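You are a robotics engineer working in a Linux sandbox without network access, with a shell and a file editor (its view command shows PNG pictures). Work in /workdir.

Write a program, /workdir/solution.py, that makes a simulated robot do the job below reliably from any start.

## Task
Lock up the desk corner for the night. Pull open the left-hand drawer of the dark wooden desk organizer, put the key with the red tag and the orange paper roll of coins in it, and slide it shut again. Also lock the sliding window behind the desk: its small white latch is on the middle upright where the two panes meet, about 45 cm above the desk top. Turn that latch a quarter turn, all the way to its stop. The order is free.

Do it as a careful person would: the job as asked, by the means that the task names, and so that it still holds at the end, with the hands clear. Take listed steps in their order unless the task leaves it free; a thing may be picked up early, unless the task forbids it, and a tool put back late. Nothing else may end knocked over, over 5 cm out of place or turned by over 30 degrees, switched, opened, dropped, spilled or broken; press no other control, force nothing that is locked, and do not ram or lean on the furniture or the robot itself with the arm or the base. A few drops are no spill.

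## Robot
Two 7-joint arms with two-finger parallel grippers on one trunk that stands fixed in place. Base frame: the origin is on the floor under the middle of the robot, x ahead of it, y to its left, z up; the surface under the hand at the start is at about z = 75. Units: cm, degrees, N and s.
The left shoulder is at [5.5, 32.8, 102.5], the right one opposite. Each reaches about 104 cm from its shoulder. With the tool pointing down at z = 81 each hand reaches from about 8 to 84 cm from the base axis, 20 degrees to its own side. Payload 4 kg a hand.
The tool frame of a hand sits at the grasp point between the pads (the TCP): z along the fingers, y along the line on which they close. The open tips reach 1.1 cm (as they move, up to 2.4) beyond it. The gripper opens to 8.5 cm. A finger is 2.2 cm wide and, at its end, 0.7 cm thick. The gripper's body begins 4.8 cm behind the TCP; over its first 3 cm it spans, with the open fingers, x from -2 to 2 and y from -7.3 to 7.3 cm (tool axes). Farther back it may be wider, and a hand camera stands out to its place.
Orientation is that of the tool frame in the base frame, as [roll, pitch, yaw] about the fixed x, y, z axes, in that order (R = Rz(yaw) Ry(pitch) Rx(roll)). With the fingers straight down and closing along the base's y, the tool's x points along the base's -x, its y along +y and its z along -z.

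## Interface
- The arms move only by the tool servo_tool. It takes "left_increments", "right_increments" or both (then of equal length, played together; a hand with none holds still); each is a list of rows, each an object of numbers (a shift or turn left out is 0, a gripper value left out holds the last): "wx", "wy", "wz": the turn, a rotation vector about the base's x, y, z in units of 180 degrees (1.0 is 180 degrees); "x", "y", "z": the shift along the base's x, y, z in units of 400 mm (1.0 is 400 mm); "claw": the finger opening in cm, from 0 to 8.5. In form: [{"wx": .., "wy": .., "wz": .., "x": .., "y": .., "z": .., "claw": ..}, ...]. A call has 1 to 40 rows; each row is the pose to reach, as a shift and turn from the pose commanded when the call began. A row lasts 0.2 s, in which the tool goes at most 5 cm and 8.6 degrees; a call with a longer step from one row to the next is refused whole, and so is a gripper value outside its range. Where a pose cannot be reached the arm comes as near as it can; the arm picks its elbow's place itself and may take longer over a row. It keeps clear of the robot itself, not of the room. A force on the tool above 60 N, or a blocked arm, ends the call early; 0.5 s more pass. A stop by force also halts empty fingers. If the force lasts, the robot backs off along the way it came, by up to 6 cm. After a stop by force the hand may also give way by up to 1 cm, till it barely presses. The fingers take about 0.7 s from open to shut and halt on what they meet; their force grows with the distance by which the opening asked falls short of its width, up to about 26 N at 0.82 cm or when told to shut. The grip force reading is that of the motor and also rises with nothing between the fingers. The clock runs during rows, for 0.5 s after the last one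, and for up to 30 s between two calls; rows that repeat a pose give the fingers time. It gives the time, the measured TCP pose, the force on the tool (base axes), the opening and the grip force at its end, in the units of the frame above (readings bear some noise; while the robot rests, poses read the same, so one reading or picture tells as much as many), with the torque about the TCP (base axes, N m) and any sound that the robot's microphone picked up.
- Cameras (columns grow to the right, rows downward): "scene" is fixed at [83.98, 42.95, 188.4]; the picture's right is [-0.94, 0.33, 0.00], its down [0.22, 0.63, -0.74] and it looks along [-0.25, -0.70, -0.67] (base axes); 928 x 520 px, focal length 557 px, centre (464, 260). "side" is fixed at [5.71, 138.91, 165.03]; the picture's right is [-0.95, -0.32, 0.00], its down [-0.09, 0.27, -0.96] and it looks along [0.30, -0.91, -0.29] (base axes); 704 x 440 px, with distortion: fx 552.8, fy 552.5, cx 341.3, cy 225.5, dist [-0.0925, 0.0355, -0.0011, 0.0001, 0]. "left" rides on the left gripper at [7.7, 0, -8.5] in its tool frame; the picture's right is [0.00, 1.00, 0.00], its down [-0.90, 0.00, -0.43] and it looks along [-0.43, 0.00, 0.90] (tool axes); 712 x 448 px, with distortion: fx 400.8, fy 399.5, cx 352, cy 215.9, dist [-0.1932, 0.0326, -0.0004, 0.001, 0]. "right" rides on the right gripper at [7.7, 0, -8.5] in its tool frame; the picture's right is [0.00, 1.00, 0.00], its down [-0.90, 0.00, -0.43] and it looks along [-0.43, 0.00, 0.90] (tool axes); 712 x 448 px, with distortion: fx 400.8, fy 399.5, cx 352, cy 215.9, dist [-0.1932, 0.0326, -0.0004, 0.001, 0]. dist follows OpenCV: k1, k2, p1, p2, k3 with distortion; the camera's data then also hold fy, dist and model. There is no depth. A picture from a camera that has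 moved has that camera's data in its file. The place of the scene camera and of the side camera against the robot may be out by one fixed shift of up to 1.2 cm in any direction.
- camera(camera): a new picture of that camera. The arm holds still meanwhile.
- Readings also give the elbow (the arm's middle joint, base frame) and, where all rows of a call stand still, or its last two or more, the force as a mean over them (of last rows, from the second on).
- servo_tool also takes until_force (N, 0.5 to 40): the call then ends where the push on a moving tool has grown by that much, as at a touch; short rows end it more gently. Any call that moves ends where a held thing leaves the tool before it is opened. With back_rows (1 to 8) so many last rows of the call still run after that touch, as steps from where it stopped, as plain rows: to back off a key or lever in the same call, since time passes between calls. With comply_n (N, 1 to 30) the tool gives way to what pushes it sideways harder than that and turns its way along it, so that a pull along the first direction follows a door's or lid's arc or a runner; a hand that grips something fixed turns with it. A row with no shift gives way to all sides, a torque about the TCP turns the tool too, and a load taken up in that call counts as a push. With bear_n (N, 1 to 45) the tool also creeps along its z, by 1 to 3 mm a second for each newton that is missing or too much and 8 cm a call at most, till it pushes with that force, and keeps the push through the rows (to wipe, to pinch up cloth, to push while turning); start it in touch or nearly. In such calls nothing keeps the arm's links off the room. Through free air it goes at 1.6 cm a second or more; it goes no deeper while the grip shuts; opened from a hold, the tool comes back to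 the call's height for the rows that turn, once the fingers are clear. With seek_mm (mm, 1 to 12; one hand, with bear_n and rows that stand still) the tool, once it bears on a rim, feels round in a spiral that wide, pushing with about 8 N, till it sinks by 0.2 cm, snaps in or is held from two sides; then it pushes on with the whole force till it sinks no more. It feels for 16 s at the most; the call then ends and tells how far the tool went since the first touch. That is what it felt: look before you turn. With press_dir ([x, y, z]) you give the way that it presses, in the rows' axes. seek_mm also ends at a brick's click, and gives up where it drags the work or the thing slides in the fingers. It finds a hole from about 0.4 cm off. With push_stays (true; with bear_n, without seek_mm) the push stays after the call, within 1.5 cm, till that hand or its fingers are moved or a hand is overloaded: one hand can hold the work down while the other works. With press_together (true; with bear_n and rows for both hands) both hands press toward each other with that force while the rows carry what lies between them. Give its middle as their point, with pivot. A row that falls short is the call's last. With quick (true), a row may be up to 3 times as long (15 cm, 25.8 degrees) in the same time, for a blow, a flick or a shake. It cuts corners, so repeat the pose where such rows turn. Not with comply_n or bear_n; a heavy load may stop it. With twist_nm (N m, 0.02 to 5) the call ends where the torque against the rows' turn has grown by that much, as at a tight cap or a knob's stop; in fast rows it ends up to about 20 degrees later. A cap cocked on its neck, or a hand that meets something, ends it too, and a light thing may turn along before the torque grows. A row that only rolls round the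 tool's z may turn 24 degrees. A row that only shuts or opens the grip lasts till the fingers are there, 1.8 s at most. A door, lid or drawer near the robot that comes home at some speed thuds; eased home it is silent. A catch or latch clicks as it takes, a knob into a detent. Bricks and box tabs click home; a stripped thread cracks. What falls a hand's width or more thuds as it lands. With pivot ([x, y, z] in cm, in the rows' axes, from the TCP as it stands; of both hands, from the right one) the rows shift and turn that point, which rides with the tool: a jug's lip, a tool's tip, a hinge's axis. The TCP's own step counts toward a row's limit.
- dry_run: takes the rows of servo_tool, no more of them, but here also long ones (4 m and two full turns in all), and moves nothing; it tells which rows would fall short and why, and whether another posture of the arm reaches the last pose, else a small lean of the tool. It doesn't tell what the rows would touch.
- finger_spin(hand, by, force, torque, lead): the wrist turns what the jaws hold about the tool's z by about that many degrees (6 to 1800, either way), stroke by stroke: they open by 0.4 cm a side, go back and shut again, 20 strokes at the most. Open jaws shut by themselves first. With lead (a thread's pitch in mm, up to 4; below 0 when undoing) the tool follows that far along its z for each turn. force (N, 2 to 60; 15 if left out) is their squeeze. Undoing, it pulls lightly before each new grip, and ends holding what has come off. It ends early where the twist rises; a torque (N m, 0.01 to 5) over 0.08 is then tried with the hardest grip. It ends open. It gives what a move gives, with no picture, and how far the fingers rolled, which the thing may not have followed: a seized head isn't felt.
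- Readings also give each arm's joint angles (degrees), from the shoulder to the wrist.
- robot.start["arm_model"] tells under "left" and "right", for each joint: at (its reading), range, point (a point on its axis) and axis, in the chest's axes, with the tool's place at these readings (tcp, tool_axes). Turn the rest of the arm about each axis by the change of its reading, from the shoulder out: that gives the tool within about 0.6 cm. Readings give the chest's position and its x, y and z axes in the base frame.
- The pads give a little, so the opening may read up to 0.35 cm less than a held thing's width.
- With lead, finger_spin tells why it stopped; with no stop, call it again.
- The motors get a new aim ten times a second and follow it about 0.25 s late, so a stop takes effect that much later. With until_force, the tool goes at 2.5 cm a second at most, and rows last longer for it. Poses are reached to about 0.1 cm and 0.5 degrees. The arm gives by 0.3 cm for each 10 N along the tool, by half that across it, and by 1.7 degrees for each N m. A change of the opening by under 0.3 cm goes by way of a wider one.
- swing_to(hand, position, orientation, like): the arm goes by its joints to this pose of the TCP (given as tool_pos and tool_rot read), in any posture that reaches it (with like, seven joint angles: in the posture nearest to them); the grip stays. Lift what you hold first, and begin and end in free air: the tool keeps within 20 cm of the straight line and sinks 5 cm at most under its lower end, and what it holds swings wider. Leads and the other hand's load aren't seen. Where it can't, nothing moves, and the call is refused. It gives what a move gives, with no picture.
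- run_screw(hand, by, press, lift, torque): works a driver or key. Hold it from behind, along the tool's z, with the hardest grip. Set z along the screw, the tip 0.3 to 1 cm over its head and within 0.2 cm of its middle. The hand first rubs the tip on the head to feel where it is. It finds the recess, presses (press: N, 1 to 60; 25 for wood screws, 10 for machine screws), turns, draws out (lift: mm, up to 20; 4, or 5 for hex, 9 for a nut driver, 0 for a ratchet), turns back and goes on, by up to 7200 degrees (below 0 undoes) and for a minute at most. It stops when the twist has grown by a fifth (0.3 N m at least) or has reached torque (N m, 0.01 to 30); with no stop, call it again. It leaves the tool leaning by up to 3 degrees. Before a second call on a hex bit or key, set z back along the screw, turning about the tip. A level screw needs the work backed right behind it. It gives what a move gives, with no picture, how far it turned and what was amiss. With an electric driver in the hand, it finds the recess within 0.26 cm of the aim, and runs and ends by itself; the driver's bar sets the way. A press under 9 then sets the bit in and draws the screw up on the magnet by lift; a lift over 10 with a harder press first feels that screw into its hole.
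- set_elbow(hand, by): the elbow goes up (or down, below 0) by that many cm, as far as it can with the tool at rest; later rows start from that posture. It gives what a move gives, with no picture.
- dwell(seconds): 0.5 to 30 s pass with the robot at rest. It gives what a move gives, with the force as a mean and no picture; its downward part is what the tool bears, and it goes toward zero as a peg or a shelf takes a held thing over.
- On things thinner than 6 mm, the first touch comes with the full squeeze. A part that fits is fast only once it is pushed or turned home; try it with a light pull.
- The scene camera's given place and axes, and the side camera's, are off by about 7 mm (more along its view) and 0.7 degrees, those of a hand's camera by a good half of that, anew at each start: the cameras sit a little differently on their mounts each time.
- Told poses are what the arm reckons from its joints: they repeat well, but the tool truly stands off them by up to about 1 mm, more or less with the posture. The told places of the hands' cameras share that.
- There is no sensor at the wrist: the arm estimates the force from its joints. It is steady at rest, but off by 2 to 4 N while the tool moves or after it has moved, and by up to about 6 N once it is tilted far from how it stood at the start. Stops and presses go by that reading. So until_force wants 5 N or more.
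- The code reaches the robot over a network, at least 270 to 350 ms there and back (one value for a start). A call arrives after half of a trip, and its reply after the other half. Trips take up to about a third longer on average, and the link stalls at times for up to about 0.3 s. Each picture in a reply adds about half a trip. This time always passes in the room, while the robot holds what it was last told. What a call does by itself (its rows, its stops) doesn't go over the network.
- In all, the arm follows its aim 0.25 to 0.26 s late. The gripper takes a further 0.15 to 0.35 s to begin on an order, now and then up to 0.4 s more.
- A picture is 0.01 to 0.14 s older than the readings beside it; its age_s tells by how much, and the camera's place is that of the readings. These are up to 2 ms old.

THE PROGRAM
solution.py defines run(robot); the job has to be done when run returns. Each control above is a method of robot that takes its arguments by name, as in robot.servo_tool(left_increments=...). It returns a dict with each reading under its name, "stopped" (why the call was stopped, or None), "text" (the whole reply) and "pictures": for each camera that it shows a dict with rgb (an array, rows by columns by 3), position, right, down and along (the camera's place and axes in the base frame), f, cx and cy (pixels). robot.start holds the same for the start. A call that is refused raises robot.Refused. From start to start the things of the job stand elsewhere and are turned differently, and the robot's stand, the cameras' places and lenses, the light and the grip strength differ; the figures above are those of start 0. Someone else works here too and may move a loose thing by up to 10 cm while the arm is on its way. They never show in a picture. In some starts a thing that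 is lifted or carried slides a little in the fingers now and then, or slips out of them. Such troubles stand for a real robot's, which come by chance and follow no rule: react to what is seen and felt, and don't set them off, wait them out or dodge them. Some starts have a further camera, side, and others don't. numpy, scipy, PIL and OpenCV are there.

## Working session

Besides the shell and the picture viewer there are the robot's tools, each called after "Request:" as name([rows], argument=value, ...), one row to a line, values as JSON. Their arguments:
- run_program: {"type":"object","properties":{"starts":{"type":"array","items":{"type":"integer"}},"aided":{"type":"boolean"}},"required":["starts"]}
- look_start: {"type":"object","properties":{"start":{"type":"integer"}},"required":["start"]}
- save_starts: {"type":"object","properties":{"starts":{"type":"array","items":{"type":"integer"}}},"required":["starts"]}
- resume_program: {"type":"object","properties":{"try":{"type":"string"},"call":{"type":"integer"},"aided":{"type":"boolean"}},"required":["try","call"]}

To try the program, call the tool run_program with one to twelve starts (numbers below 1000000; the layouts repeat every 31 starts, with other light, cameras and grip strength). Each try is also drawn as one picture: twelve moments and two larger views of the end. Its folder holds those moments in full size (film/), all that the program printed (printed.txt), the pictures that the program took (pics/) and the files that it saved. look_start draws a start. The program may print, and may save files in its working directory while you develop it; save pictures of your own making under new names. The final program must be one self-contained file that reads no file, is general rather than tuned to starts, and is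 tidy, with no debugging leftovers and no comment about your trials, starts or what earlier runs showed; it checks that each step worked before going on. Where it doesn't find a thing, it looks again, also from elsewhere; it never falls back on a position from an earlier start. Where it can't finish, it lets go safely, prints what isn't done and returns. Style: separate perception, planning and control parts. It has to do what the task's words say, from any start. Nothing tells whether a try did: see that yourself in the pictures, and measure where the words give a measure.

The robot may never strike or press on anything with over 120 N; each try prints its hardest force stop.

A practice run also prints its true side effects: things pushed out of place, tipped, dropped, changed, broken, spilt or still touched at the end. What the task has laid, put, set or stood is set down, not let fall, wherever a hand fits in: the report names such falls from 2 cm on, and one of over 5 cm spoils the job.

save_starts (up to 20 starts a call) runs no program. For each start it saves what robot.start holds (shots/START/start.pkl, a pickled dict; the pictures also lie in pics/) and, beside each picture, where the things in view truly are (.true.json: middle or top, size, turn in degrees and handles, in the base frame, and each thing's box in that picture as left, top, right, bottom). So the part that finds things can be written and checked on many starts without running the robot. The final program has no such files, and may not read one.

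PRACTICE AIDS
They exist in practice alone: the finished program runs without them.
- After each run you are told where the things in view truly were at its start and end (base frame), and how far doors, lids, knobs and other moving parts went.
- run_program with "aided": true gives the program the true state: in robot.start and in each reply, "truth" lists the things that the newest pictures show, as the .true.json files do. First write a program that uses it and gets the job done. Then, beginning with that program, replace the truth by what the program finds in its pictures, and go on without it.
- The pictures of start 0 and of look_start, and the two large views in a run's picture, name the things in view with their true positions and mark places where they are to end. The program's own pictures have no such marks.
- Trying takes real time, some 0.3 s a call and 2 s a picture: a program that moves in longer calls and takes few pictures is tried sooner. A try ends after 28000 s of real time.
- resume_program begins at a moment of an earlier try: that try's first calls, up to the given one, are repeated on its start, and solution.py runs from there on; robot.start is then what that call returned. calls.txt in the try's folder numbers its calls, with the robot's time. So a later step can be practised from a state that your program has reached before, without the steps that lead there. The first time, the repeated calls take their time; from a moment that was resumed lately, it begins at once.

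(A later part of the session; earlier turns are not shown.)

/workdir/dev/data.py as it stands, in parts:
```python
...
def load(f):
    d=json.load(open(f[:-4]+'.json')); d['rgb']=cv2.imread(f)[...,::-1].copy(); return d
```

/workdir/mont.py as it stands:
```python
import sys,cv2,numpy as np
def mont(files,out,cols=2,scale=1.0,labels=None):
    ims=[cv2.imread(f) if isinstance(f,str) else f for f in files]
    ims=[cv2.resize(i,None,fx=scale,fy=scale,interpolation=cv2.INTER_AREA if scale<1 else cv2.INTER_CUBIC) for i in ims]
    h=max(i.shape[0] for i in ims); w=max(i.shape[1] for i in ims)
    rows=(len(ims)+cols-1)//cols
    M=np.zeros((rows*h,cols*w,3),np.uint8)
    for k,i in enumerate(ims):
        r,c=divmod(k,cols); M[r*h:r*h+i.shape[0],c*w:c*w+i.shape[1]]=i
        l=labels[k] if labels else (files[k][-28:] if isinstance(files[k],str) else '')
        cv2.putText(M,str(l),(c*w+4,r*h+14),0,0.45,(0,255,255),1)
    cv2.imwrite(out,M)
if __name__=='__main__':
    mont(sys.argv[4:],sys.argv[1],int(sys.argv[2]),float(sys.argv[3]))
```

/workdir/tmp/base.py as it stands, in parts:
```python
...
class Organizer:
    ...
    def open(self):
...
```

```bash
cd /workdir && cut -c1-210 runs/011_start1/printed.txt; ls runs/011_start1/pics
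```

```text
1 swing locate/prepare/swing t18 r [ 13.51   8.3  114.05] w 8.51 F [0.3, -0.9, -0.5] q [-113  -29 -100   73  -22   93  141] ez 139 
2 servo locate/go t19 r [ 13.44   8.39 113.91] w 8.51 F [0.7, -1.5, 0.0] q [-113  -29 -100   73  -23   93  140] ez 139 
3 PIC right locate/look
    square_up (array([ 0.36, -0.06, 78.9 ]), 0.36)
4 servo locate/go t22 r [ 2.49  7.76 93.14] w 8.51 F [0.1, -1.1, -0.1] q [-117  -50 -111   81  -36   69  138] ez 129 
5 PIC right locate/look
    square_up (array([ 0.36, -0.31, 78.9 ]), 0.36)
    find_knob (array([ 0.21,  0.11, 78.9 ]), 0.36)
6 servo open/see_knob/go t24 r [ 0.2   3.96 87.33] w 8.51 F [0.7, -1.3, -0.6] q [-120  -57 -113   81  -40   60  138] ez 125 
7 PIC right open/see_knob/look
    find_knob (array([ 0.16, -0.01, 78.9 ]), 0.36)
8 servo open/reach_front/go t27 r [ 0.17  2.87 83.28] w 3.05 F [0.8, -1.4, -0.7] q [-122  -61 -116   83  -42   55  140] ez 123 
9 servo open/reach_front/feel t29 r [ 0.19  2.2  80.21] w 3.05 F [-0.3, -0.4, -0.8] q [-124  -63 -118   83  -44   53  141] ez 121 
10 servo open/feel t33 r [ 0.12  0.79 80.36] w 3.05 F [-0.7, -0.6, -0.3] q [-126  -63 -118   82  -44   53  142] ez 121 stopped in row 15 (right hand): TOUCH
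11 servo open t34 r [ 0.08  1.04 80.35] w 3.05 F [2.1, 0.1, 0.5] q [-126  -63 -118   82  -44   53  142] ez 121 
12 servo open/grip t35 r [ 0.11  0.97 80.36] w 1.2 F [1.8, -2.2, -0.3] q [-125  -63 -118   82  -44   53  142] ez 121 
13 servo open t40 r [ 0.14 11.91 80.39] w 1.2 F [4.0, 0.1, -0.4] q [-112  -62 -116   87  -43   54  132] ez 121 
14 servo open/leave_front/grip t42 r [ 0.18 11.82 80.36] w 2.97 F [2.3, -2.4, -0.4] q [-112  -62 -116   87  -43   54  133] ez 122 
15 servo open/leave_front/go t44 r [ 0.27 13.59 83.3 ] w 2.97 F [0.8, -0.4, -0.2] q [-109  -60 -114   86  -41   58  130] ez 123 
16 servo open/see_knob/go t45 r [ 0.29 14.82 87.24] w 8.51 F [0.7, -2.0, 0.0] q [-107  -57 -112   85  -38   62  128] ez 125 
17 PIC right open/see_knob/look
    find_knob (array([ 0.16,  0.04, 78.9 ]), 0.36)
18 servo stow/search/go t48 r [  2.09  -2.73 101.18] w 8.51 F [0.1, -2.2, -1.8] q [-143  -48 -118   56  -38   91  144] ez 130 
19 PIC right stow/search/look
    sight the roll of coins (array([12.91, -4.18, 85.25]), 84.4) | true (array([12.76, -4.24, 85.2 ]), 84.25, 22)
20 servo stow/take/go t51 r [13.07 -4.22 91.58] w 8.51 F [-0.5, -0.9, 1.3] q [-144  -46 -118   84  -41   74  158] ez 131 
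21 PIC right stow/take/look
    sight the roll of coins (array([12.89, -4.2 , 85.25]), 84.32) | true (array([12.76, -4.24, 85.2 ]), 84.25, 22)
22 servo stow/take/go t52 r [13.07 -4.32 89.82] w 4.0 F [-1.2, -1.6, 0.5] q [-144  -47 -119   86  -42   72  159] ez 131 
23 servo stow/take/feel t58 r [12.95 -4.34 86.2 ] w 4.0 F [-0.8, -0.8, 0.4] q [-145  -50 -120   88  -45   68  161] ez 129 stopped in row 21 (right hand): TOUCH
24 servo stow/take t59 r [12.97 -4.3  86.79] w 4.0 F [-0.1, -3.2, 0.7] q [-145  -49 -120   88  -45   69  161] ez 129 
25 servo stow/take/grip t60 r [12.97 -4.31 86.77] w 2.32 F [-0.4, -2.8, 0.5] q [-145  -50 -120   88  -45   69  161] ez 129 
26 PIC right take/in_fingers/look
    in_fingers 0.12597055661627068 | true (array([-0.  ,  0.07,  1.57]), 23)
27 servo stow/lay_in/go t62 r [13.01 -4.36 88.42] w 2.32 F [-0.6, -2.9, -2.2] q [-145  -48 -119   86  -43   71  160] ez 130 
28 servo stow/lay_in/go t64 r [ 4.66 -4.47 88.46] w 2.32 F [-0.5, 0.2, -1.5] q [-146  -54 -122   70  -45   77  154] ez 127 
29 PIC right lay_in/in_fingers/look
    in_fingers 0.1467809845140712 | true (array([-0.04,  0.12,  1.56]), 23)
30 servo stow/lay_in/go t66 r [ 4.66  3.55 88.54] w 2.27 F [0.1, -1.6, -2.2] q [-135  -51 -121   80  -44   74  151] ez 129 
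31 servo stow/lay_in/feel t75 r [ 4.64  3.59 79.33] w 2.27 F [-0.7, -0.6, -0.5] q [-136  -58 -125   85  -50   64  155] ez 124 stopped in row 39 (right hand): TOUCH
32 servo stow/lay_in/grip t77 r [ 4.64  3.58 79.36] w 3.64 F [-0.7, -1.3, 1.2] q [-136  -58 -125   85  -50   64  155] ez 124 
33 servo stow/lay_in/go t79 r [ 4.73  3.54 92.54] w 3.64 F [1.0, -1.9, 1.3] q [-135  -48 -118   77  -42   78  150] ez 130 
34 servo stow/search/go t81 r [  2.18  -2.74 101.11] w 8.51 F [-0.3, -0.9, -0.2] q [-143  -49 -117   56  -39   91  145] ez 130 
35 PIC right stow/search/look
    sight the roll of coins None | true (array([ 4.38,  3.94, 77.8 ]), 90.25, 23)
36 servo stow/search/go t83 r [ 0.17  8.7  99.45] w 8.51 F [0.1, -1.5, 1.2] q [-120  -48 -110   69  -36   81  134] ez 130 
37 PIC right stow/search/look
    sight the roll of coins (array([ 4.71,  3.89, 77.85]), 91.23) | true (array([ 4.38,  3.94, 77.8 ]), 90.25, 23)
38 servo stow/search/go t86 r [  2.17  -2.68 101.12] w 8.51 F [-0.4, -1.0, -0.3] q [-143  -49 -116   56  -40   91  145] ez 130 
39 PIC right stow/search/look
    sight the key (array([-9.98, -7.63, 84.4 ]), 2.25) | true (array([-9.45, -7.64, 84.4 ]), 1.25, 0)
40 servo stow/take/go t90 r [-9.37 -7.62 91.66] w 8.51 F [-1.9, -0.9, 2.3] q [-153  -63 -117   45  -64   85   58] ez 121 
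41 PIC right stow/take/look
    sight the key (array([-9.85, -7.68, 84.4 ]), 1.25) | true (array([-9.45, -7.64, 84.4 ]), 1.25, 0)
42 servo stow/take/go t92 r [-9.12 -7.64 89.81] w 4.4 F [0.1, -1.0, 1.0] q [-152  -64 -117   48  -65   82   60] ez 120 
43 servo stow/take/feel t97 r [-9.17 -7.62 86.35] w 4.45 F [-0.6, 0.2, 2.9] q [-151  -66 -117   51  -66   79   61] ez 119 stopped in row 20 (right hand): TOUCH
44 servo stow/take t98 r [-9.13 -7.65 86.67] w 4.4 F [-0.7, -1.1, 0.9] q [-151  -66 -117   51  -66   79   61] ez 119 
45 servo stow/take/grip t100 r [-9.14 -7.64 86.69] w 2.77 F [-2.2, -1.0, 0.9] q [-151  -66 -117   51  -66   79   61] ez 119 
46 PIC right take/in_fingers/look
    in_fingers None | true (array([-0.29,  0.01,  2.29]), 0)
47 servo stow/lay_in/go t102 r [-9.2  -7.66 88.21] w 2.77 F [0.8, -1.2, 0.7] q [-152  -65 -117   49  -66   81   60] ez 120 
48 servo stow/lay_in/go t103 r [-3.86 -4.29 88.2 ] w 2.77 F [0.1, -0.9, 0.5] q [-144  -59 -115   69  -66   76   69] ez 123 
49 PIC right lay_in/in_fingers/look
    in_fingers None | true (array([-0.43,  0.06,  2.37]), 0)
50 servo stow/lay_in/go t106 r [-3.66  3.94 88.16] w 2.77 F [0.7, -1.4, 0.9] q [-132  -56 -113   79  -65   72   68] ez 125 
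51 servo stow/lay_in/feel t109 r [-3.74  4.03 83.08] w 2.77 F [-0.7, -1.4, 1.6] q [-132  -60 -115   83  -70   67   72] ez 123 
52 servo stow/lay_in/feel t112 r [-3.98  3.49 83.09] w 2.77 F [0.1, -1.2, -0.1] q [-125  -66 -105   81  -68   67   20] ez 119 
53 servo stow/lay_in/feel t116 r [-4.37  2.25 82.88] w 2.77 F [-0.1, -1.6, 0.9] q [-126  -74  -97   68  -64   78  -34] ez 114 
54 servo stow/lay_in/feel t120 r [-4.28  2.26 79.39] w 2.77 F [-2.2, -2.3, 2.0] q [-126  -76  -99   70  -66   75  -33] ez 112 stopped in row 18 (right hand): TOUCH
55 servo stow/lay_in/grip t122 r [-4.28  2.24 79.29] w 4.03 F [-0.2, -2.0, 0.4] q [-126  -76  -99   70  -66   75  -33] ez 112 
56 servo stow/lay_in/go t124 r [-4.28  2.19 92.65] w 4.03 F [0.9, -0.8, -1.5] q [-128  -66  -94   61  -59   87  -36] ez 119 
57 servo stow/search/go t130 r [  2.1   -2.75 101.04] w 8.48 F [0.8, -1.8, -0.1] q [-145  -46 -125   56  -33   88  142] ez 131 
58 PIC right stow/search/look
    sight the key (array([-4.39,  1.41, 77.  ]), -91.75) | true (array([-4.57,  2.01, 77.  ]), -88.75, 0)
59 servo shut/go t133 r [ 0.24 14.73 87.36] w 8.48 F [1.1, -1.7, -0.8] q [-109  -54 -118   85  -31   59  124] ez 127 
60 servo shut/reach_front/go t135 r [ 0.26 13.83 83.22] w 2.97 F [1.8, -1.0, -0.3] q [-111  -57 -120   87  -34   54  125] ez 125 
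61 servo shut/reach_front/feel t137 r [ 0.27 13.08 80.32] w 2.97 F [1.7, -0.4, -1.3] q [-112  -59 -122   87  -36   51  126] ez 124 
62 servo shut/feel t143 r [ 0.19  1.98 80.25] w 2.97 F [-0.5, -0.7, 1.2] q [-126  -60 -125   83  -36   49  136] ez 123 
63 servo shut/feel t147 r [ 0.1   0.77 80.25] w 3.0 F [-6.2, 5.3, -1.1] q [-128  -60 -125   82  -36   50  137] ez 123 
64 servo shut/leave_front/grip t148 r [ 0.09  0.76 80.25] w 3.0 F [-6.3, 5.4, -0.8] q [-128  -60 -125   82  -36   50  137] ez 123 
65 servo shut/leave_front/go t150 r [ 0.22  2.14 83.38] w 2.97 F [1.1, 0.4, -1.7] q [-125  -57 -123   83  -35   52  136] ez 125 
66 servo shut/see_knob/go t152 r [ 0.15  3.82 87.25] w 8.48 F [1.6, -1.7, 0.6] q [-123  -54 -120   81  -32   57  134] ez 127 
67 PIC right shut/see_knob/look
    find_knob (array([ 0.16,  0.05, 78.9 ]), 0.36)
68 servo locate/withdraw/go t154 r [ 0.23  3.81 96.96] w 8.48 F [-0.6, -2.0, 0.4] q [-122  -48 -116   73  -27   69  132] ez 130 
69 servo locate/withdraw t156 r [ 13.71   7.89 114.02] w 8.48 F [0.3, 0.0, 0.1] q [-103  -26 -101   78  -11   83  132] ez 140 
70 swing locate/prepare/swing t165 r [  8.   -24.07 125.  ] w 8.48 F [5.3, -0.9, -2.3] q [  56   42   65   88 -106  -35   63] ez 133 
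71 servo locate/go t166 r [  8.   -24.07 125.02] w 8.48 F [4.1, -1.3, -3.1] q [  55   42   65   88 -106  -35   63] ez 133 
72 PIC right locate/look
73 servo locate/go t168 r [ 23.98 -24.12 124.95] w 8.48 F [3.5, -3.8, -4.1] q [ 64  28  80 114 -66 -31  31] ez 139 
74 PIC right locate/look
    find_upright (array([  0.11,  -0.13, 120.  ]), -1.25)
75 servo locate/go t171 r [ 26.34 -39.63 123.03] w 8.48 F [3.7, -2.9, -0.8] q [ 27  35  59  99 -44 -26   9] ez 137 
76 PIC right locate/look
    square_to_rail (array([  0.11,  -0.13, 120.  ]), 0.25)
    centre_on_upright (array([  0.04,  -0.13, 120.  ]), 0.25)
    find_paddle (array([  0.04,  -0.13, 121.92]), 0.25)
77 servo lock/go t173 r [ 26.38 -52.71 120.94] w 8.48 F [2.7, -1.6, -2.9] q [  6  46  48  78 -36 -19   1] ez 131 
78 PIC right lock/look
    centre_on_upright (array([  0.11,  -0.13, 121.92]), 0.25)
79 servo lock/go t177 r [ 26.   -53.27 121.89] w 3.05 F [2.9, -2.3, -2.9] q [-11  40  15  74 -50 -30 -55] ez 134 
80 PIC right lock/look
    find_paddle (array([  0.11,  -0.13, 122.  ]), 0.25)
81 servo lock/go t179 r [ 25.87 -55.26 121.95] w 3.05 F [4.2, -2.1, -2.4] q [-12  43  16  70 -51 -27 -53] ez 133 
82 servo lock/feel t184 r [ 25.77 -58.92 121.97] w 3.05 F [3.2, -1.7, -3.0] q [-14  48  18  60 -58 -22 -48] ez 131 stopped in row 22 (right hand): TOUCH
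83 servo lock t185 r [ 25.72 -57.78 122.08] w 3.05 F [1.7, -1.2, -3.1] q [-13  46  17  63 -55 -23 -50] ez 132 
84 servo lock/grip t187 r [ 25.71 -57.83 121.95] w 1.01 F [2.5, -0.9, -2.0] q [-12  46  18  63 -57 -24 -49] ez 131 
85 servo lock/turn t189 r [ 25.77 -57.82 121.77] w 1.01 F [2.0, 0.4, -2.5] q [ -9  47  25  64 -56 -21 -34] ez 131 
86 servo lock/turn t191 r [ 25.88 -57.81 121.67] w 1.01 F [2.9, -0.6, -2.9] q [ -6  48  32  64 -51 -19 -22] ez 130 
87 servo lock/turn t193 r [ 26.   -57.85 121.6 ] w 1.01 F [2.9, 0.3, -2.5] q [ -4  49  39  65 -46 -16 -11] ez 130 
88 servo lock/turn t195 r [ 26.14 -57.82 121.58] w 1.01 F [4.5, 3.2, -3.1] q [ -1  51  46  65 -39 -13  -2] ez 129 
89 servo lock/turn t196 r [ 26.16 -57.82 121.58] w 1.01 F [3.7, 1.6, -3.8] q [ -1  51  47  65 -38 -13   0] ez 129 
90 servo lock/turn t197 r [ 26.19 -57.82 121.58] w 1.01 F [2.5, 1.8, -2.2] q [  0  51  48  65 -38 -13   1] ez 128  heard: click
91 servo lock/turn t198 r [ 26.2  -57.82 121.58] w 1.01 F [3.6, 0.9, -1.6] q [  0  51  48  66 -37 -13   1] ez 128 
92 servo lock/turn t199 r [ 26.2  -57.82 121.6 ] w 1.12 F [6.2, 0.6, -3.4] q [  0  52  49  65 -36 -13   2] ez 128 
93 servo lock/turn t200 r [ 26.2  -57.82 121.63] w 1.2 F [5.9, -0.1, -3.2] q [  0  52  50  65 -36 -12   3] ez 128 
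94 servo lock/let_go/grip t201 r [ 26.38 -57.86 121.56] w 2.97 F [3.3, -3.6, -1.7] q [ -1  51  48  66 -33 -13   4] ez 128 
95 servo lock/let_go t203 r [ 26.49 -52.71 121.56] w 2.97 F [4.4, -1.8, -2.6] q [  5  45  48  78 -31 -20   4] ez 132 
96 servo lock/go t205 r [ 26.42 -52.63 120.89] w 8.51 F [3.3, -1.9, -3.0] q [  6  46  48  78 -36 -19   2] ez 131 
97 PIC right lock/look
    find_paddle None
The key and the coins are in the shut drawer, and the window is locked.
000_left.json
000_left.png
000_right.json
000_right.png
000_scene.json
000_scene.png
000_side.json
000_side.png
004_right.json
004_right.png
006_right.json
006_right.png
009_right.json
009_right.png
021_right.json
021_right.png
024_right.json
024_right.png
027_right.json
027_right.png
033_right.json
033_right.png
037_right.json
037_right.png
045_right.json
045_right.png
047_right.json
047_right.png
049_right.json
049_right.png
052_right.json
052_right.png
058_right.json
058_right.png
062_right.json
062_right.png
074_right.json
074_right.png
086_right.json
086_right.png
092_right.json
092_right.png
094_right.json
094_right.png
096_right.json
096_right.png
098_right.json
098_right.png
101_right.json
101_right.png
121_right.json
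121_right.png
```

```bash
cd /workdir && cut -c1-210 runs/011_start4/printed.txt | sed -n 20,110p; python3 -c "
import json
for t in json.load(open('shots/4/pics/000_right.true.json'))['things']: print(t)
"
```

```text
16 servo open/see_knob/go t33 r [ 0.44 15.   87.32] w 8.53 F [-2.1, -1.0, -0.7] q [ 80  42  62 109 -25  45 124] ez 134 
17 PIC right open/see_knob/look
    find_knob (array([ 0.15,  0.35, 78.9 ]), 1.11)
18 servo stow/search/go t36 r [  2.1   -2.29 101.15] w 8.53 F [-1.4, 0.6, 0.2] q [ 42  34  57  80 -25  77 148] ez 137 
19 PIC right stow/search/look
    sight the roll of coins (array([ 2.88, -6.09, 85.25]), 112.56) | true (array([ 2.6 , -6.35, 85.2 ]), 112.5, 22)
20 servo stow/take/go t42 r [ 3.03 -5.84 91.68] w 8.53 F [-2.3, 0.0, 0.1] q [ 41  58  83  84 -57  88  16] ez 124 
21 PIC right stow/take/look
    sight the roll of coins (array([ 2.48, -6.21, 85.25]), 112.81) | true (array([ 2.6 , -6.35, 85.2 ]), 112.5, 22)
22 servo stow/take/go t44 r [ 2.53 -5.85 89.78] w 4.0 F [-1.1, 1.0, -0.1] q [ 42  60  83  85 -59  86  18] ez 123 
23 servo stow/take/feel t49 r [ 2.52 -5.83 86.19] w 4.0 F [-2.3, 0.5, 2.7] q [ 42  62  81  88 -62  83  19] ez 121 stopped in row 21 (right hand): TOUCH
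24 servo stow/take t50 r [ 2.5  -5.85 86.73] w 4.0 F [-2.1, 0.8, 0.4] q [ 42  62  81  87 -61  83  19] ez 122 
25 servo stow/take/grip t52 r [ 2.51 -5.89 86.74] w 2.32 F [-1.8, -0.1, 0.7] q [ 42  62  81  87 -61  83  19] ez 122 
26 PIC right take/in_fingers/look
    in_fingers None | true (array([0.02, 0.1 , 1.54]), 22)
27 servo stow/lay_in/go t54 r [ 2.54 -5.86 88.49] w 2.32 F [-1.7, 1.1, -2.7] q [ 42  60  82  86 -60  85  18] ez 123 
28 servo stow/lay_in/go t55 r [ 4.58 -4.2  88.38] w 2.32 F [-0.9, 0.6, -2.8] q [ 45  61  86  92 -61  85   0] ez 122 
29 PIC right lay_in/in_fingers/look
    in_fingers None | true (array([0.09, 0.04, 1.58]), 22)
30 servo stow/lay_in/go t58 r [ 4.76  3.95 88.5 ] w 2.32 F [-1.3, -0.8, -1.6] q [ 58  60  91 102 -60  84  -2] ez 123 
31 servo stow/lay_in/feel t66 r [ 4.75  3.87 79.43] w 2.32 F [-2.3, -0.3, -2.3] q [ 55  68  83 107 -70  77   2] ez 118 stopped in row 39 (right hand): TOUCH
32 servo stow/lay_in/grip t68 r [ 4.73  3.99 79.4 ] w 3.65 F [-1.8, -0.1, -0.6] q [ 55  67  83 107 -70  77   2] ez 118 
33 servo stow/lay_in/go t70 r [ 4.75  4.   92.6 ] w 3.65 F [-2.1, 0.2, -0.7] q [ 58  56  93  98 -56  88  -5] ez 125 
34 servo stow/search/go t76 r [  2.17  -2.38 101.07] w 8.53 F [-1.4, -0.1, -1.6] q [ 41  32  53  80 -23  76 146] ez 138 
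35 PIC right stow/search/look
    sight the roll of coins None | true (array([ 4.46,  3.6 , 77.8 ]), 89.5, 23)
36 servo stow/search/go t79 r [ 0.38  9.08 99.47] w 8.53 F [-2.3, -0.9, 0.4] q [ 66  28  58  93 -15  65 128] ez 139 
37 PIC right stow/search/look
    sight the roll of coins None | true (array([ 4.46,  3.6 , 77.8 ]), 89.5, 23)
38 servo stow/search/go t81 r [ 12.04  -4.1  101.56] w 8.53 F [-1.5, 0.4, 0.2] q [ 34  26  56  90 -22  76 158] ez 140 
39 PIC right stow/search/look
    sight the roll of coins None | true (array([ 4.46,  3.6 , 77.8 ]), 89.5, 23)
40 servo stow/search/go t84 r [-7.77  1.75 99.8 ] w 8.53 F [-1.3, -1.5, 0.4] q [ 52  41  56  72 -22  73 132] ez 134 
41 PIC right stow/search/look
    sight the roll of coins None | true (array([ 4.46,  3.6 , 77.8 ]), 89.5, 23)
42 servo stow/search/go t86 r [  8.44  10.26 107.79] w 8.53 F [-1.6, 0.0, 0.3] q [ 79  11  68  95  -3  75 123] ez 144 
43 PIC right stow/search/look
    sight the roll of coins None | true (array([ 4.46,  3.6 , 77.8 ]), 89.5, 23)
A step failed: the roll of coins is not to be seen.
44 servo let_go t88 r [  8.39  10.2  107.81] w 8.53 F [-1.2, -1.0, 0.3] q [ 79  12  68  95  -3  75 123] ez 143 
45 servo stow/search/go t90 r [  2.16  -2.37 101.05] w 8.53 F [-2.2, 0.2, 0.4] q [ 42  33  55  80 -24  77 148] ez 137 
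46 PIC right stow/search/look
    sight the roll of coins None | true (array([ 4.46,  3.6 , 77.8 ]), 89.5, 23)
47 servo stow/search/go t92 r [ 0.33  9.04 99.56] w 8.53 F [-1.0, -0.9, 0.0] q [ 69  30  63  94 -18  65 130] ez 139 
48 PIC right stow/search/look
    sight the roll of coins None | true (array([ 4.46,  3.6 , 77.8 ]), 89.5, 23)
49 servo stow/search/go t95 r [ 12.07  -4.07 101.55] w 8.53 F [-2.1, 0.8, 0.5] q [ 36  27  58  89 -23  77 159] ez 140 
50 PIC right stow/search/look
    sight the roll of coins None | true (array([ 4.46,  3.6 , 77.8 ]), 89.5, 23)
51 servo stow/search/go t97 r [-7.79  1.72 99.75] w 8.53 F [-1.7, -0.9, 0.0] q [ 53  42  59  73 -24  73 134] ez 133 
52 PIC right stow/search/look
    sight the roll of coins None | true (array([ 4.46,  3.6 , 77.8 ]), 89.5, 23)
53 servo stow/search/go t100 r [  8.41  10.18 107.78] w 8.53 F [0.0, -0.9, -1.0] q [ 82  13  73  95  -5  75 126] ez 143 
54 PIC right stow/search/look
    sight the roll of coins None | true (array([ 4.46,  3.6 , 77.8 ]), 89.5, 23)
A step failed: the roll of coins is not to be seen.
55 servo let_go t102 r [  8.37  10.17 107.78] w 8.53 F [-0.6, -2.2, -0.8] q [ 82  14  73  95  -5  75 126] ez 143 
56 servo stow/search/go t103 r [  2.17  -2.31 101.02] w 8.53 F [-2.2, -0.8, 1.4] q [ 43  34  58  80 -26  77 149] ez 137 
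57 PIC right stow/search/look
    sight the key (array([-9.77, -7.81, 84.4 ]), 1.5) | true (array([-9.29, -8.09, 84.4 ]), 0.5, 0)
58 servo stow/take/go t107 r [-9.65 -7.3  91.55] w 8.53 F [-2.7, 1.9, -0.2] q [ 32  60  66  54 -52  90  61] ez 123 
59 PIC right stow/take/look
    sight the key (array([-9.84, -7.73, 84.4 ]), 1.5) | true (array([-9.29, -8.09, 84.4 ]), 0.5, 0)
60 servo stow/take/go t110 r [-9.91 -7.11 89.69] w 4.43 F [-2.4, 0.5, 0.4] q [ 33  62  66  56 -54  88  62] ez 122 
61 servo stow/take/feel t115 r [-9.84 -7.17 86.08] w 4.43 F [-1.7, 0.4, 1.9] q [ 33  63  64  59 -54  84  64] ez 121 stopped in row 21 (right hand): TOUCH
62 servo stow/take t116 r [-9.83 -7.12 86.43] w 4.43 F [-0.9, 0.6, -0.9] q [ 33  63  64  59 -54  84  64] ez 121 
63 servo stow/take/grip t118 r [-9.82 -7.14 86.45] w 2.75 F [-0.9, 0.7, -0.8] q [ 33  63  64  59 -54  84  64] ez 121 
64 PIC right take/in_fingers/look
    in_fingers None | true (array([-0.44,  0.23,  2.05]), 0)
65 servo stow/lay_in/go t120 r [-9.83 -7.13 89.71] w 2.75 F [-0.7, 0.8, -1.8] q [ 32  61  64  56 -52  88  62] ez 123 
66 servo stow/lay_in/go t122 r [-4.42 -4.   89.66] w 2.75 F [0.5, 0.0, 0.2] q [ 40  56  67  74 -50  81  68] ez 126 
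67 PIC right lay_in/in_fingers/look
    in_fingers 0.1203603465273225 | true (array([-0.48,  0.25,  2.16]), 1)
68 servo stow/lay_in/go t124 r [-4.11  4.4  89.58] w 0.0 F [-1.1, -1.5, 0.1] q [ 52  52  70  85 -49  77  65] ez 128 
Trying again: the key slipped out of the fingers.
69 servo stow/let_go t126 r [-4.11  4.4  89.57] w 0.0 F [-0.4, 0.3, 0.2] q [ 52  52  69  85 -49  77  65] ez 128 stopped in row 1 (right hand): the held thing left the tool; the commanded pose is now the measure
70 servo stow/search/go t129 r [  2.08  -2.38 101.14] w 8.53 F [-1.1, 0.3, -0.6] q [ 42  33  55  80 -24  76 148] ez 137 
71 PIC right stow/search/look
    sight the key (array([-3.8 ,  3.51, 77.  ]), 57.5) | true (array([-3.82,  3.18, 77.  ]), 48.5, 0)
72 servo shut/go t132 r [ 0.54 15.11 87.23] w 8.53 F [-0.7, -0.4, 0.1] q [ 80  41  61 109 -23  44 122] ez 134 
73 servo shut/reach_front/go t134 r [ 0.43 13.92 83.31] w 3.0 F [-1.8, -0.8, 0.9] q [ 75  44  55 110 -26  38 124] ez 132 
74 servo shut/reach_front/feel t136 r [ 0.42 13.29 80.3 ] w 3.0 F [-2.8, 0.0, 0.5] q [ 72  47  52 112 -29  34 126] ez 131 
75 servo shut/feel t141 r [ 0.2   2.46 80.26] w 3.0 F [-3.3, 0.4, -0.3] q [ 55  47  47 107 -28  31 137] ez 131 
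76 servo shut/feel t146 r [ 0.17  0.96 80.28] w 3.0 F [-8.6, 5.0, 1.6] q [ 52  47  46 105 -28  32 139] ez 131  heard: thud
77 servo shut/leave_front/grip t147 r [ 0.17  0.96 80.28] w 3.0 F [-8.8, 5.0, 1.6] q [ 52  47  46 105 -28  32 139] ez 131 
78 servo shut/leave_front/go t149 r [ 0.26  2.68 83.3 ] w 3.0 F [-1.3, -0.5, -0.1] q [ 57  44  51 106 -26  35 137] ez 132 
79 servo shut/see_knob/go t150 r [ 0.27  4.21 87.27] w 8.53 F [-1.3, -0.4, 0.1] q [ 62  41  55 105 -22  41 133] ez 134 
80 PIC right shut/see_knob/look
    find_knob (array([ 0.18,  0.39, 78.9 ]), 1.11)
81 servo locate/withdraw/go t152 r [ 0.28  4.22 97.02] w 8.53 F [-1.7, -0.4, 0.0] q [ 67  34  64  97 -16  56 131] ez 137 
82 servo locate/withdraw t154 r [  4.34   8.32 113.98] w 8.53 F [-0.7, -1.6, -0.7] q [ 83  19  75  82  -2  81 124] ez 142 
{'name': 'stamp drawer', 'centre': [60.4, -28.2, 78.2], 'handles': [[56.0, -23.5, 78.9]], 'moves': 'slides', 'axis': [-0.69, 0.73, 0.0], 'now': 0.0, 'shut_open': [0.0, 11.0], 'box': [345, 177, 493, 329]}
{'name': 'ignition key', 'centre': [68.0, -22.6, 84.4], 'size': [2.9, 10.0, 0.8], 'yaw': -45.0, 'tilt': 0, 'foot_top_z': [84.0, 84.8], 'box': [414, 337, 467, 379]}
{'name': 'coin roll', 'centre': [58.4, -29.3, 85.2], 'size': [7.0, 2.5, 2.5], 'yaw': -23.0, 'tilt': 0, 'foot_top_z': [84.0, 86.5], 'box': [369, 274, 415, 334]}
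{'name': 'window latch', 'centre': [79.3, -84.6, 121.9], 'handles': [[79.3, -83.2, 122.0]], 'moves': 'turns', 'axis': [0.71, -0.71, 0.0], 'pivot': [78.3, -85.1, 122.0], 'now': 90.0, 'shut_open': [0.0, 90.0]}
{'name': 'glasses case lid', 'centre': [41.0, -44.8, 87.0], 'handles': [[38.8, -42.7, 86.6]], 'moves': 'turns', 'axis': [0.68, 0.73, 0.0], 'pivot': [43.3, -46.9, 86.0], 'now': -0.0, 'shut_open': [0.0, 100.0], 'box': [139, 76, 317, 237]}
{'name': 'glasses case', 'centre': [41.0, -44.8, 85.0], 'size': [16.5, 6.2, 2.0], 'yaw': -133.0, 'tilt': 0, 'foot_top_z': [84.0, 86.0], 'box': [176, 75, 317, 194]}
{'name': 'desk organizer', 'centre': [51.8, -40.9, 79.8], 'size': [63.5, 19.0, 9.7], 'yaw': -137.0, 'tilt': 0, 'foot_top_z': [75.0, 84.7], 'box': [28, -50, 509, 416]}
{'name': 'clip drawer', 'centre': [38.7, -48.9, 78.2], 'handles': [[34.2, -44.2, 78.9]], 'moves': 'slides', 'axis': [-0.69, 0.73, 0.0], 'now': 0.0, 'shut_open': [0.0, 11.0], 'box': [126, -24, 340, 180]}
{'name': 'knitted hat', 'centre': [46.7, -61.1, 87.6], 'corners': [[59.1, -57.7, 87.2], [53.2, -50.0, 87.7], [34.5, -64.2, 87.8], [40.3, -71.9, 87.3]], 'top_z': 93.1, 'box': [-12, 92, 199, 326]}
{'name': 'stuffed tote bag', 'centre': [60.1, 53.0, 93.9], 'size': [23.0, 16.0, 37.8], 'yaw': -135.0, 'tilt': 0, 'foot_top_z': [75.0, 112.8]}
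```

```bash
cd /workdir && ls runs/011_start4/pics/*.png | head -40 | xargs -n1 basename | tr '\n' ' '; python3 mont.py tmp/m1.png 2 1.0 runs/011_start4/pics/021_right.png runs/011_start4/pics/024_right.png runs/011_start4/pics/032_right.png runs/011_start4/pics/045_right.png runs/011_start1/pics/047_right.png runs/011_start1/pics/058_right.png 2>&1 | tail -1
```

```text
000_left.png 000_right.png 000_scene.png 000_side.png 004_right.png 006_right.png 009_right.png 022_right.png 024_right.png 027_right.png 033_right.png 037_right.png 045_right.png 047_right.png 049_right.png 052_right.png 054_right.png 058_right.png 061_right.png 063_right.png 066_right.png 068_right.png 072_right.png 074_right.png 081_right.png 084_right.png 090_right.png 101_right.png 107_right.png 110_right.png 112_right.png 114_right.png 118_right.png 139_right.png 
```

```bash
cd /workdir && python3 mont.py tmp/m1.png 2 1.0 runs/011_start4/pics/022_right.png runs/011_start4/pics/027_right.png runs/011_start4/pics/045_right.png runs/011_start4/pics/047_right.png runs/011_start4/pics/054_right.png runs/011_start4/pics/074_right.png runs/011_start1/pics/049_right.png runs/011_start1/pics/074_right.png; cat runs/011_start4/pics/045_right.json | head -50
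```

```text
{"position": [50.14, -20.64, 108.85], "right": [0.7115, 0.7027, -0.0056], "down": [0.6066, -0.6101, 0.5097], "along": [0.3548, -0.366, -0.8603], "f": 400.8, "cx": 352.0, "cy": 215.9, "fy": 399.5, "dist": [-0.1932, 0.0326, -0.0004, 0.001, 0], "model": "radial", "age_s": 0.028}
```

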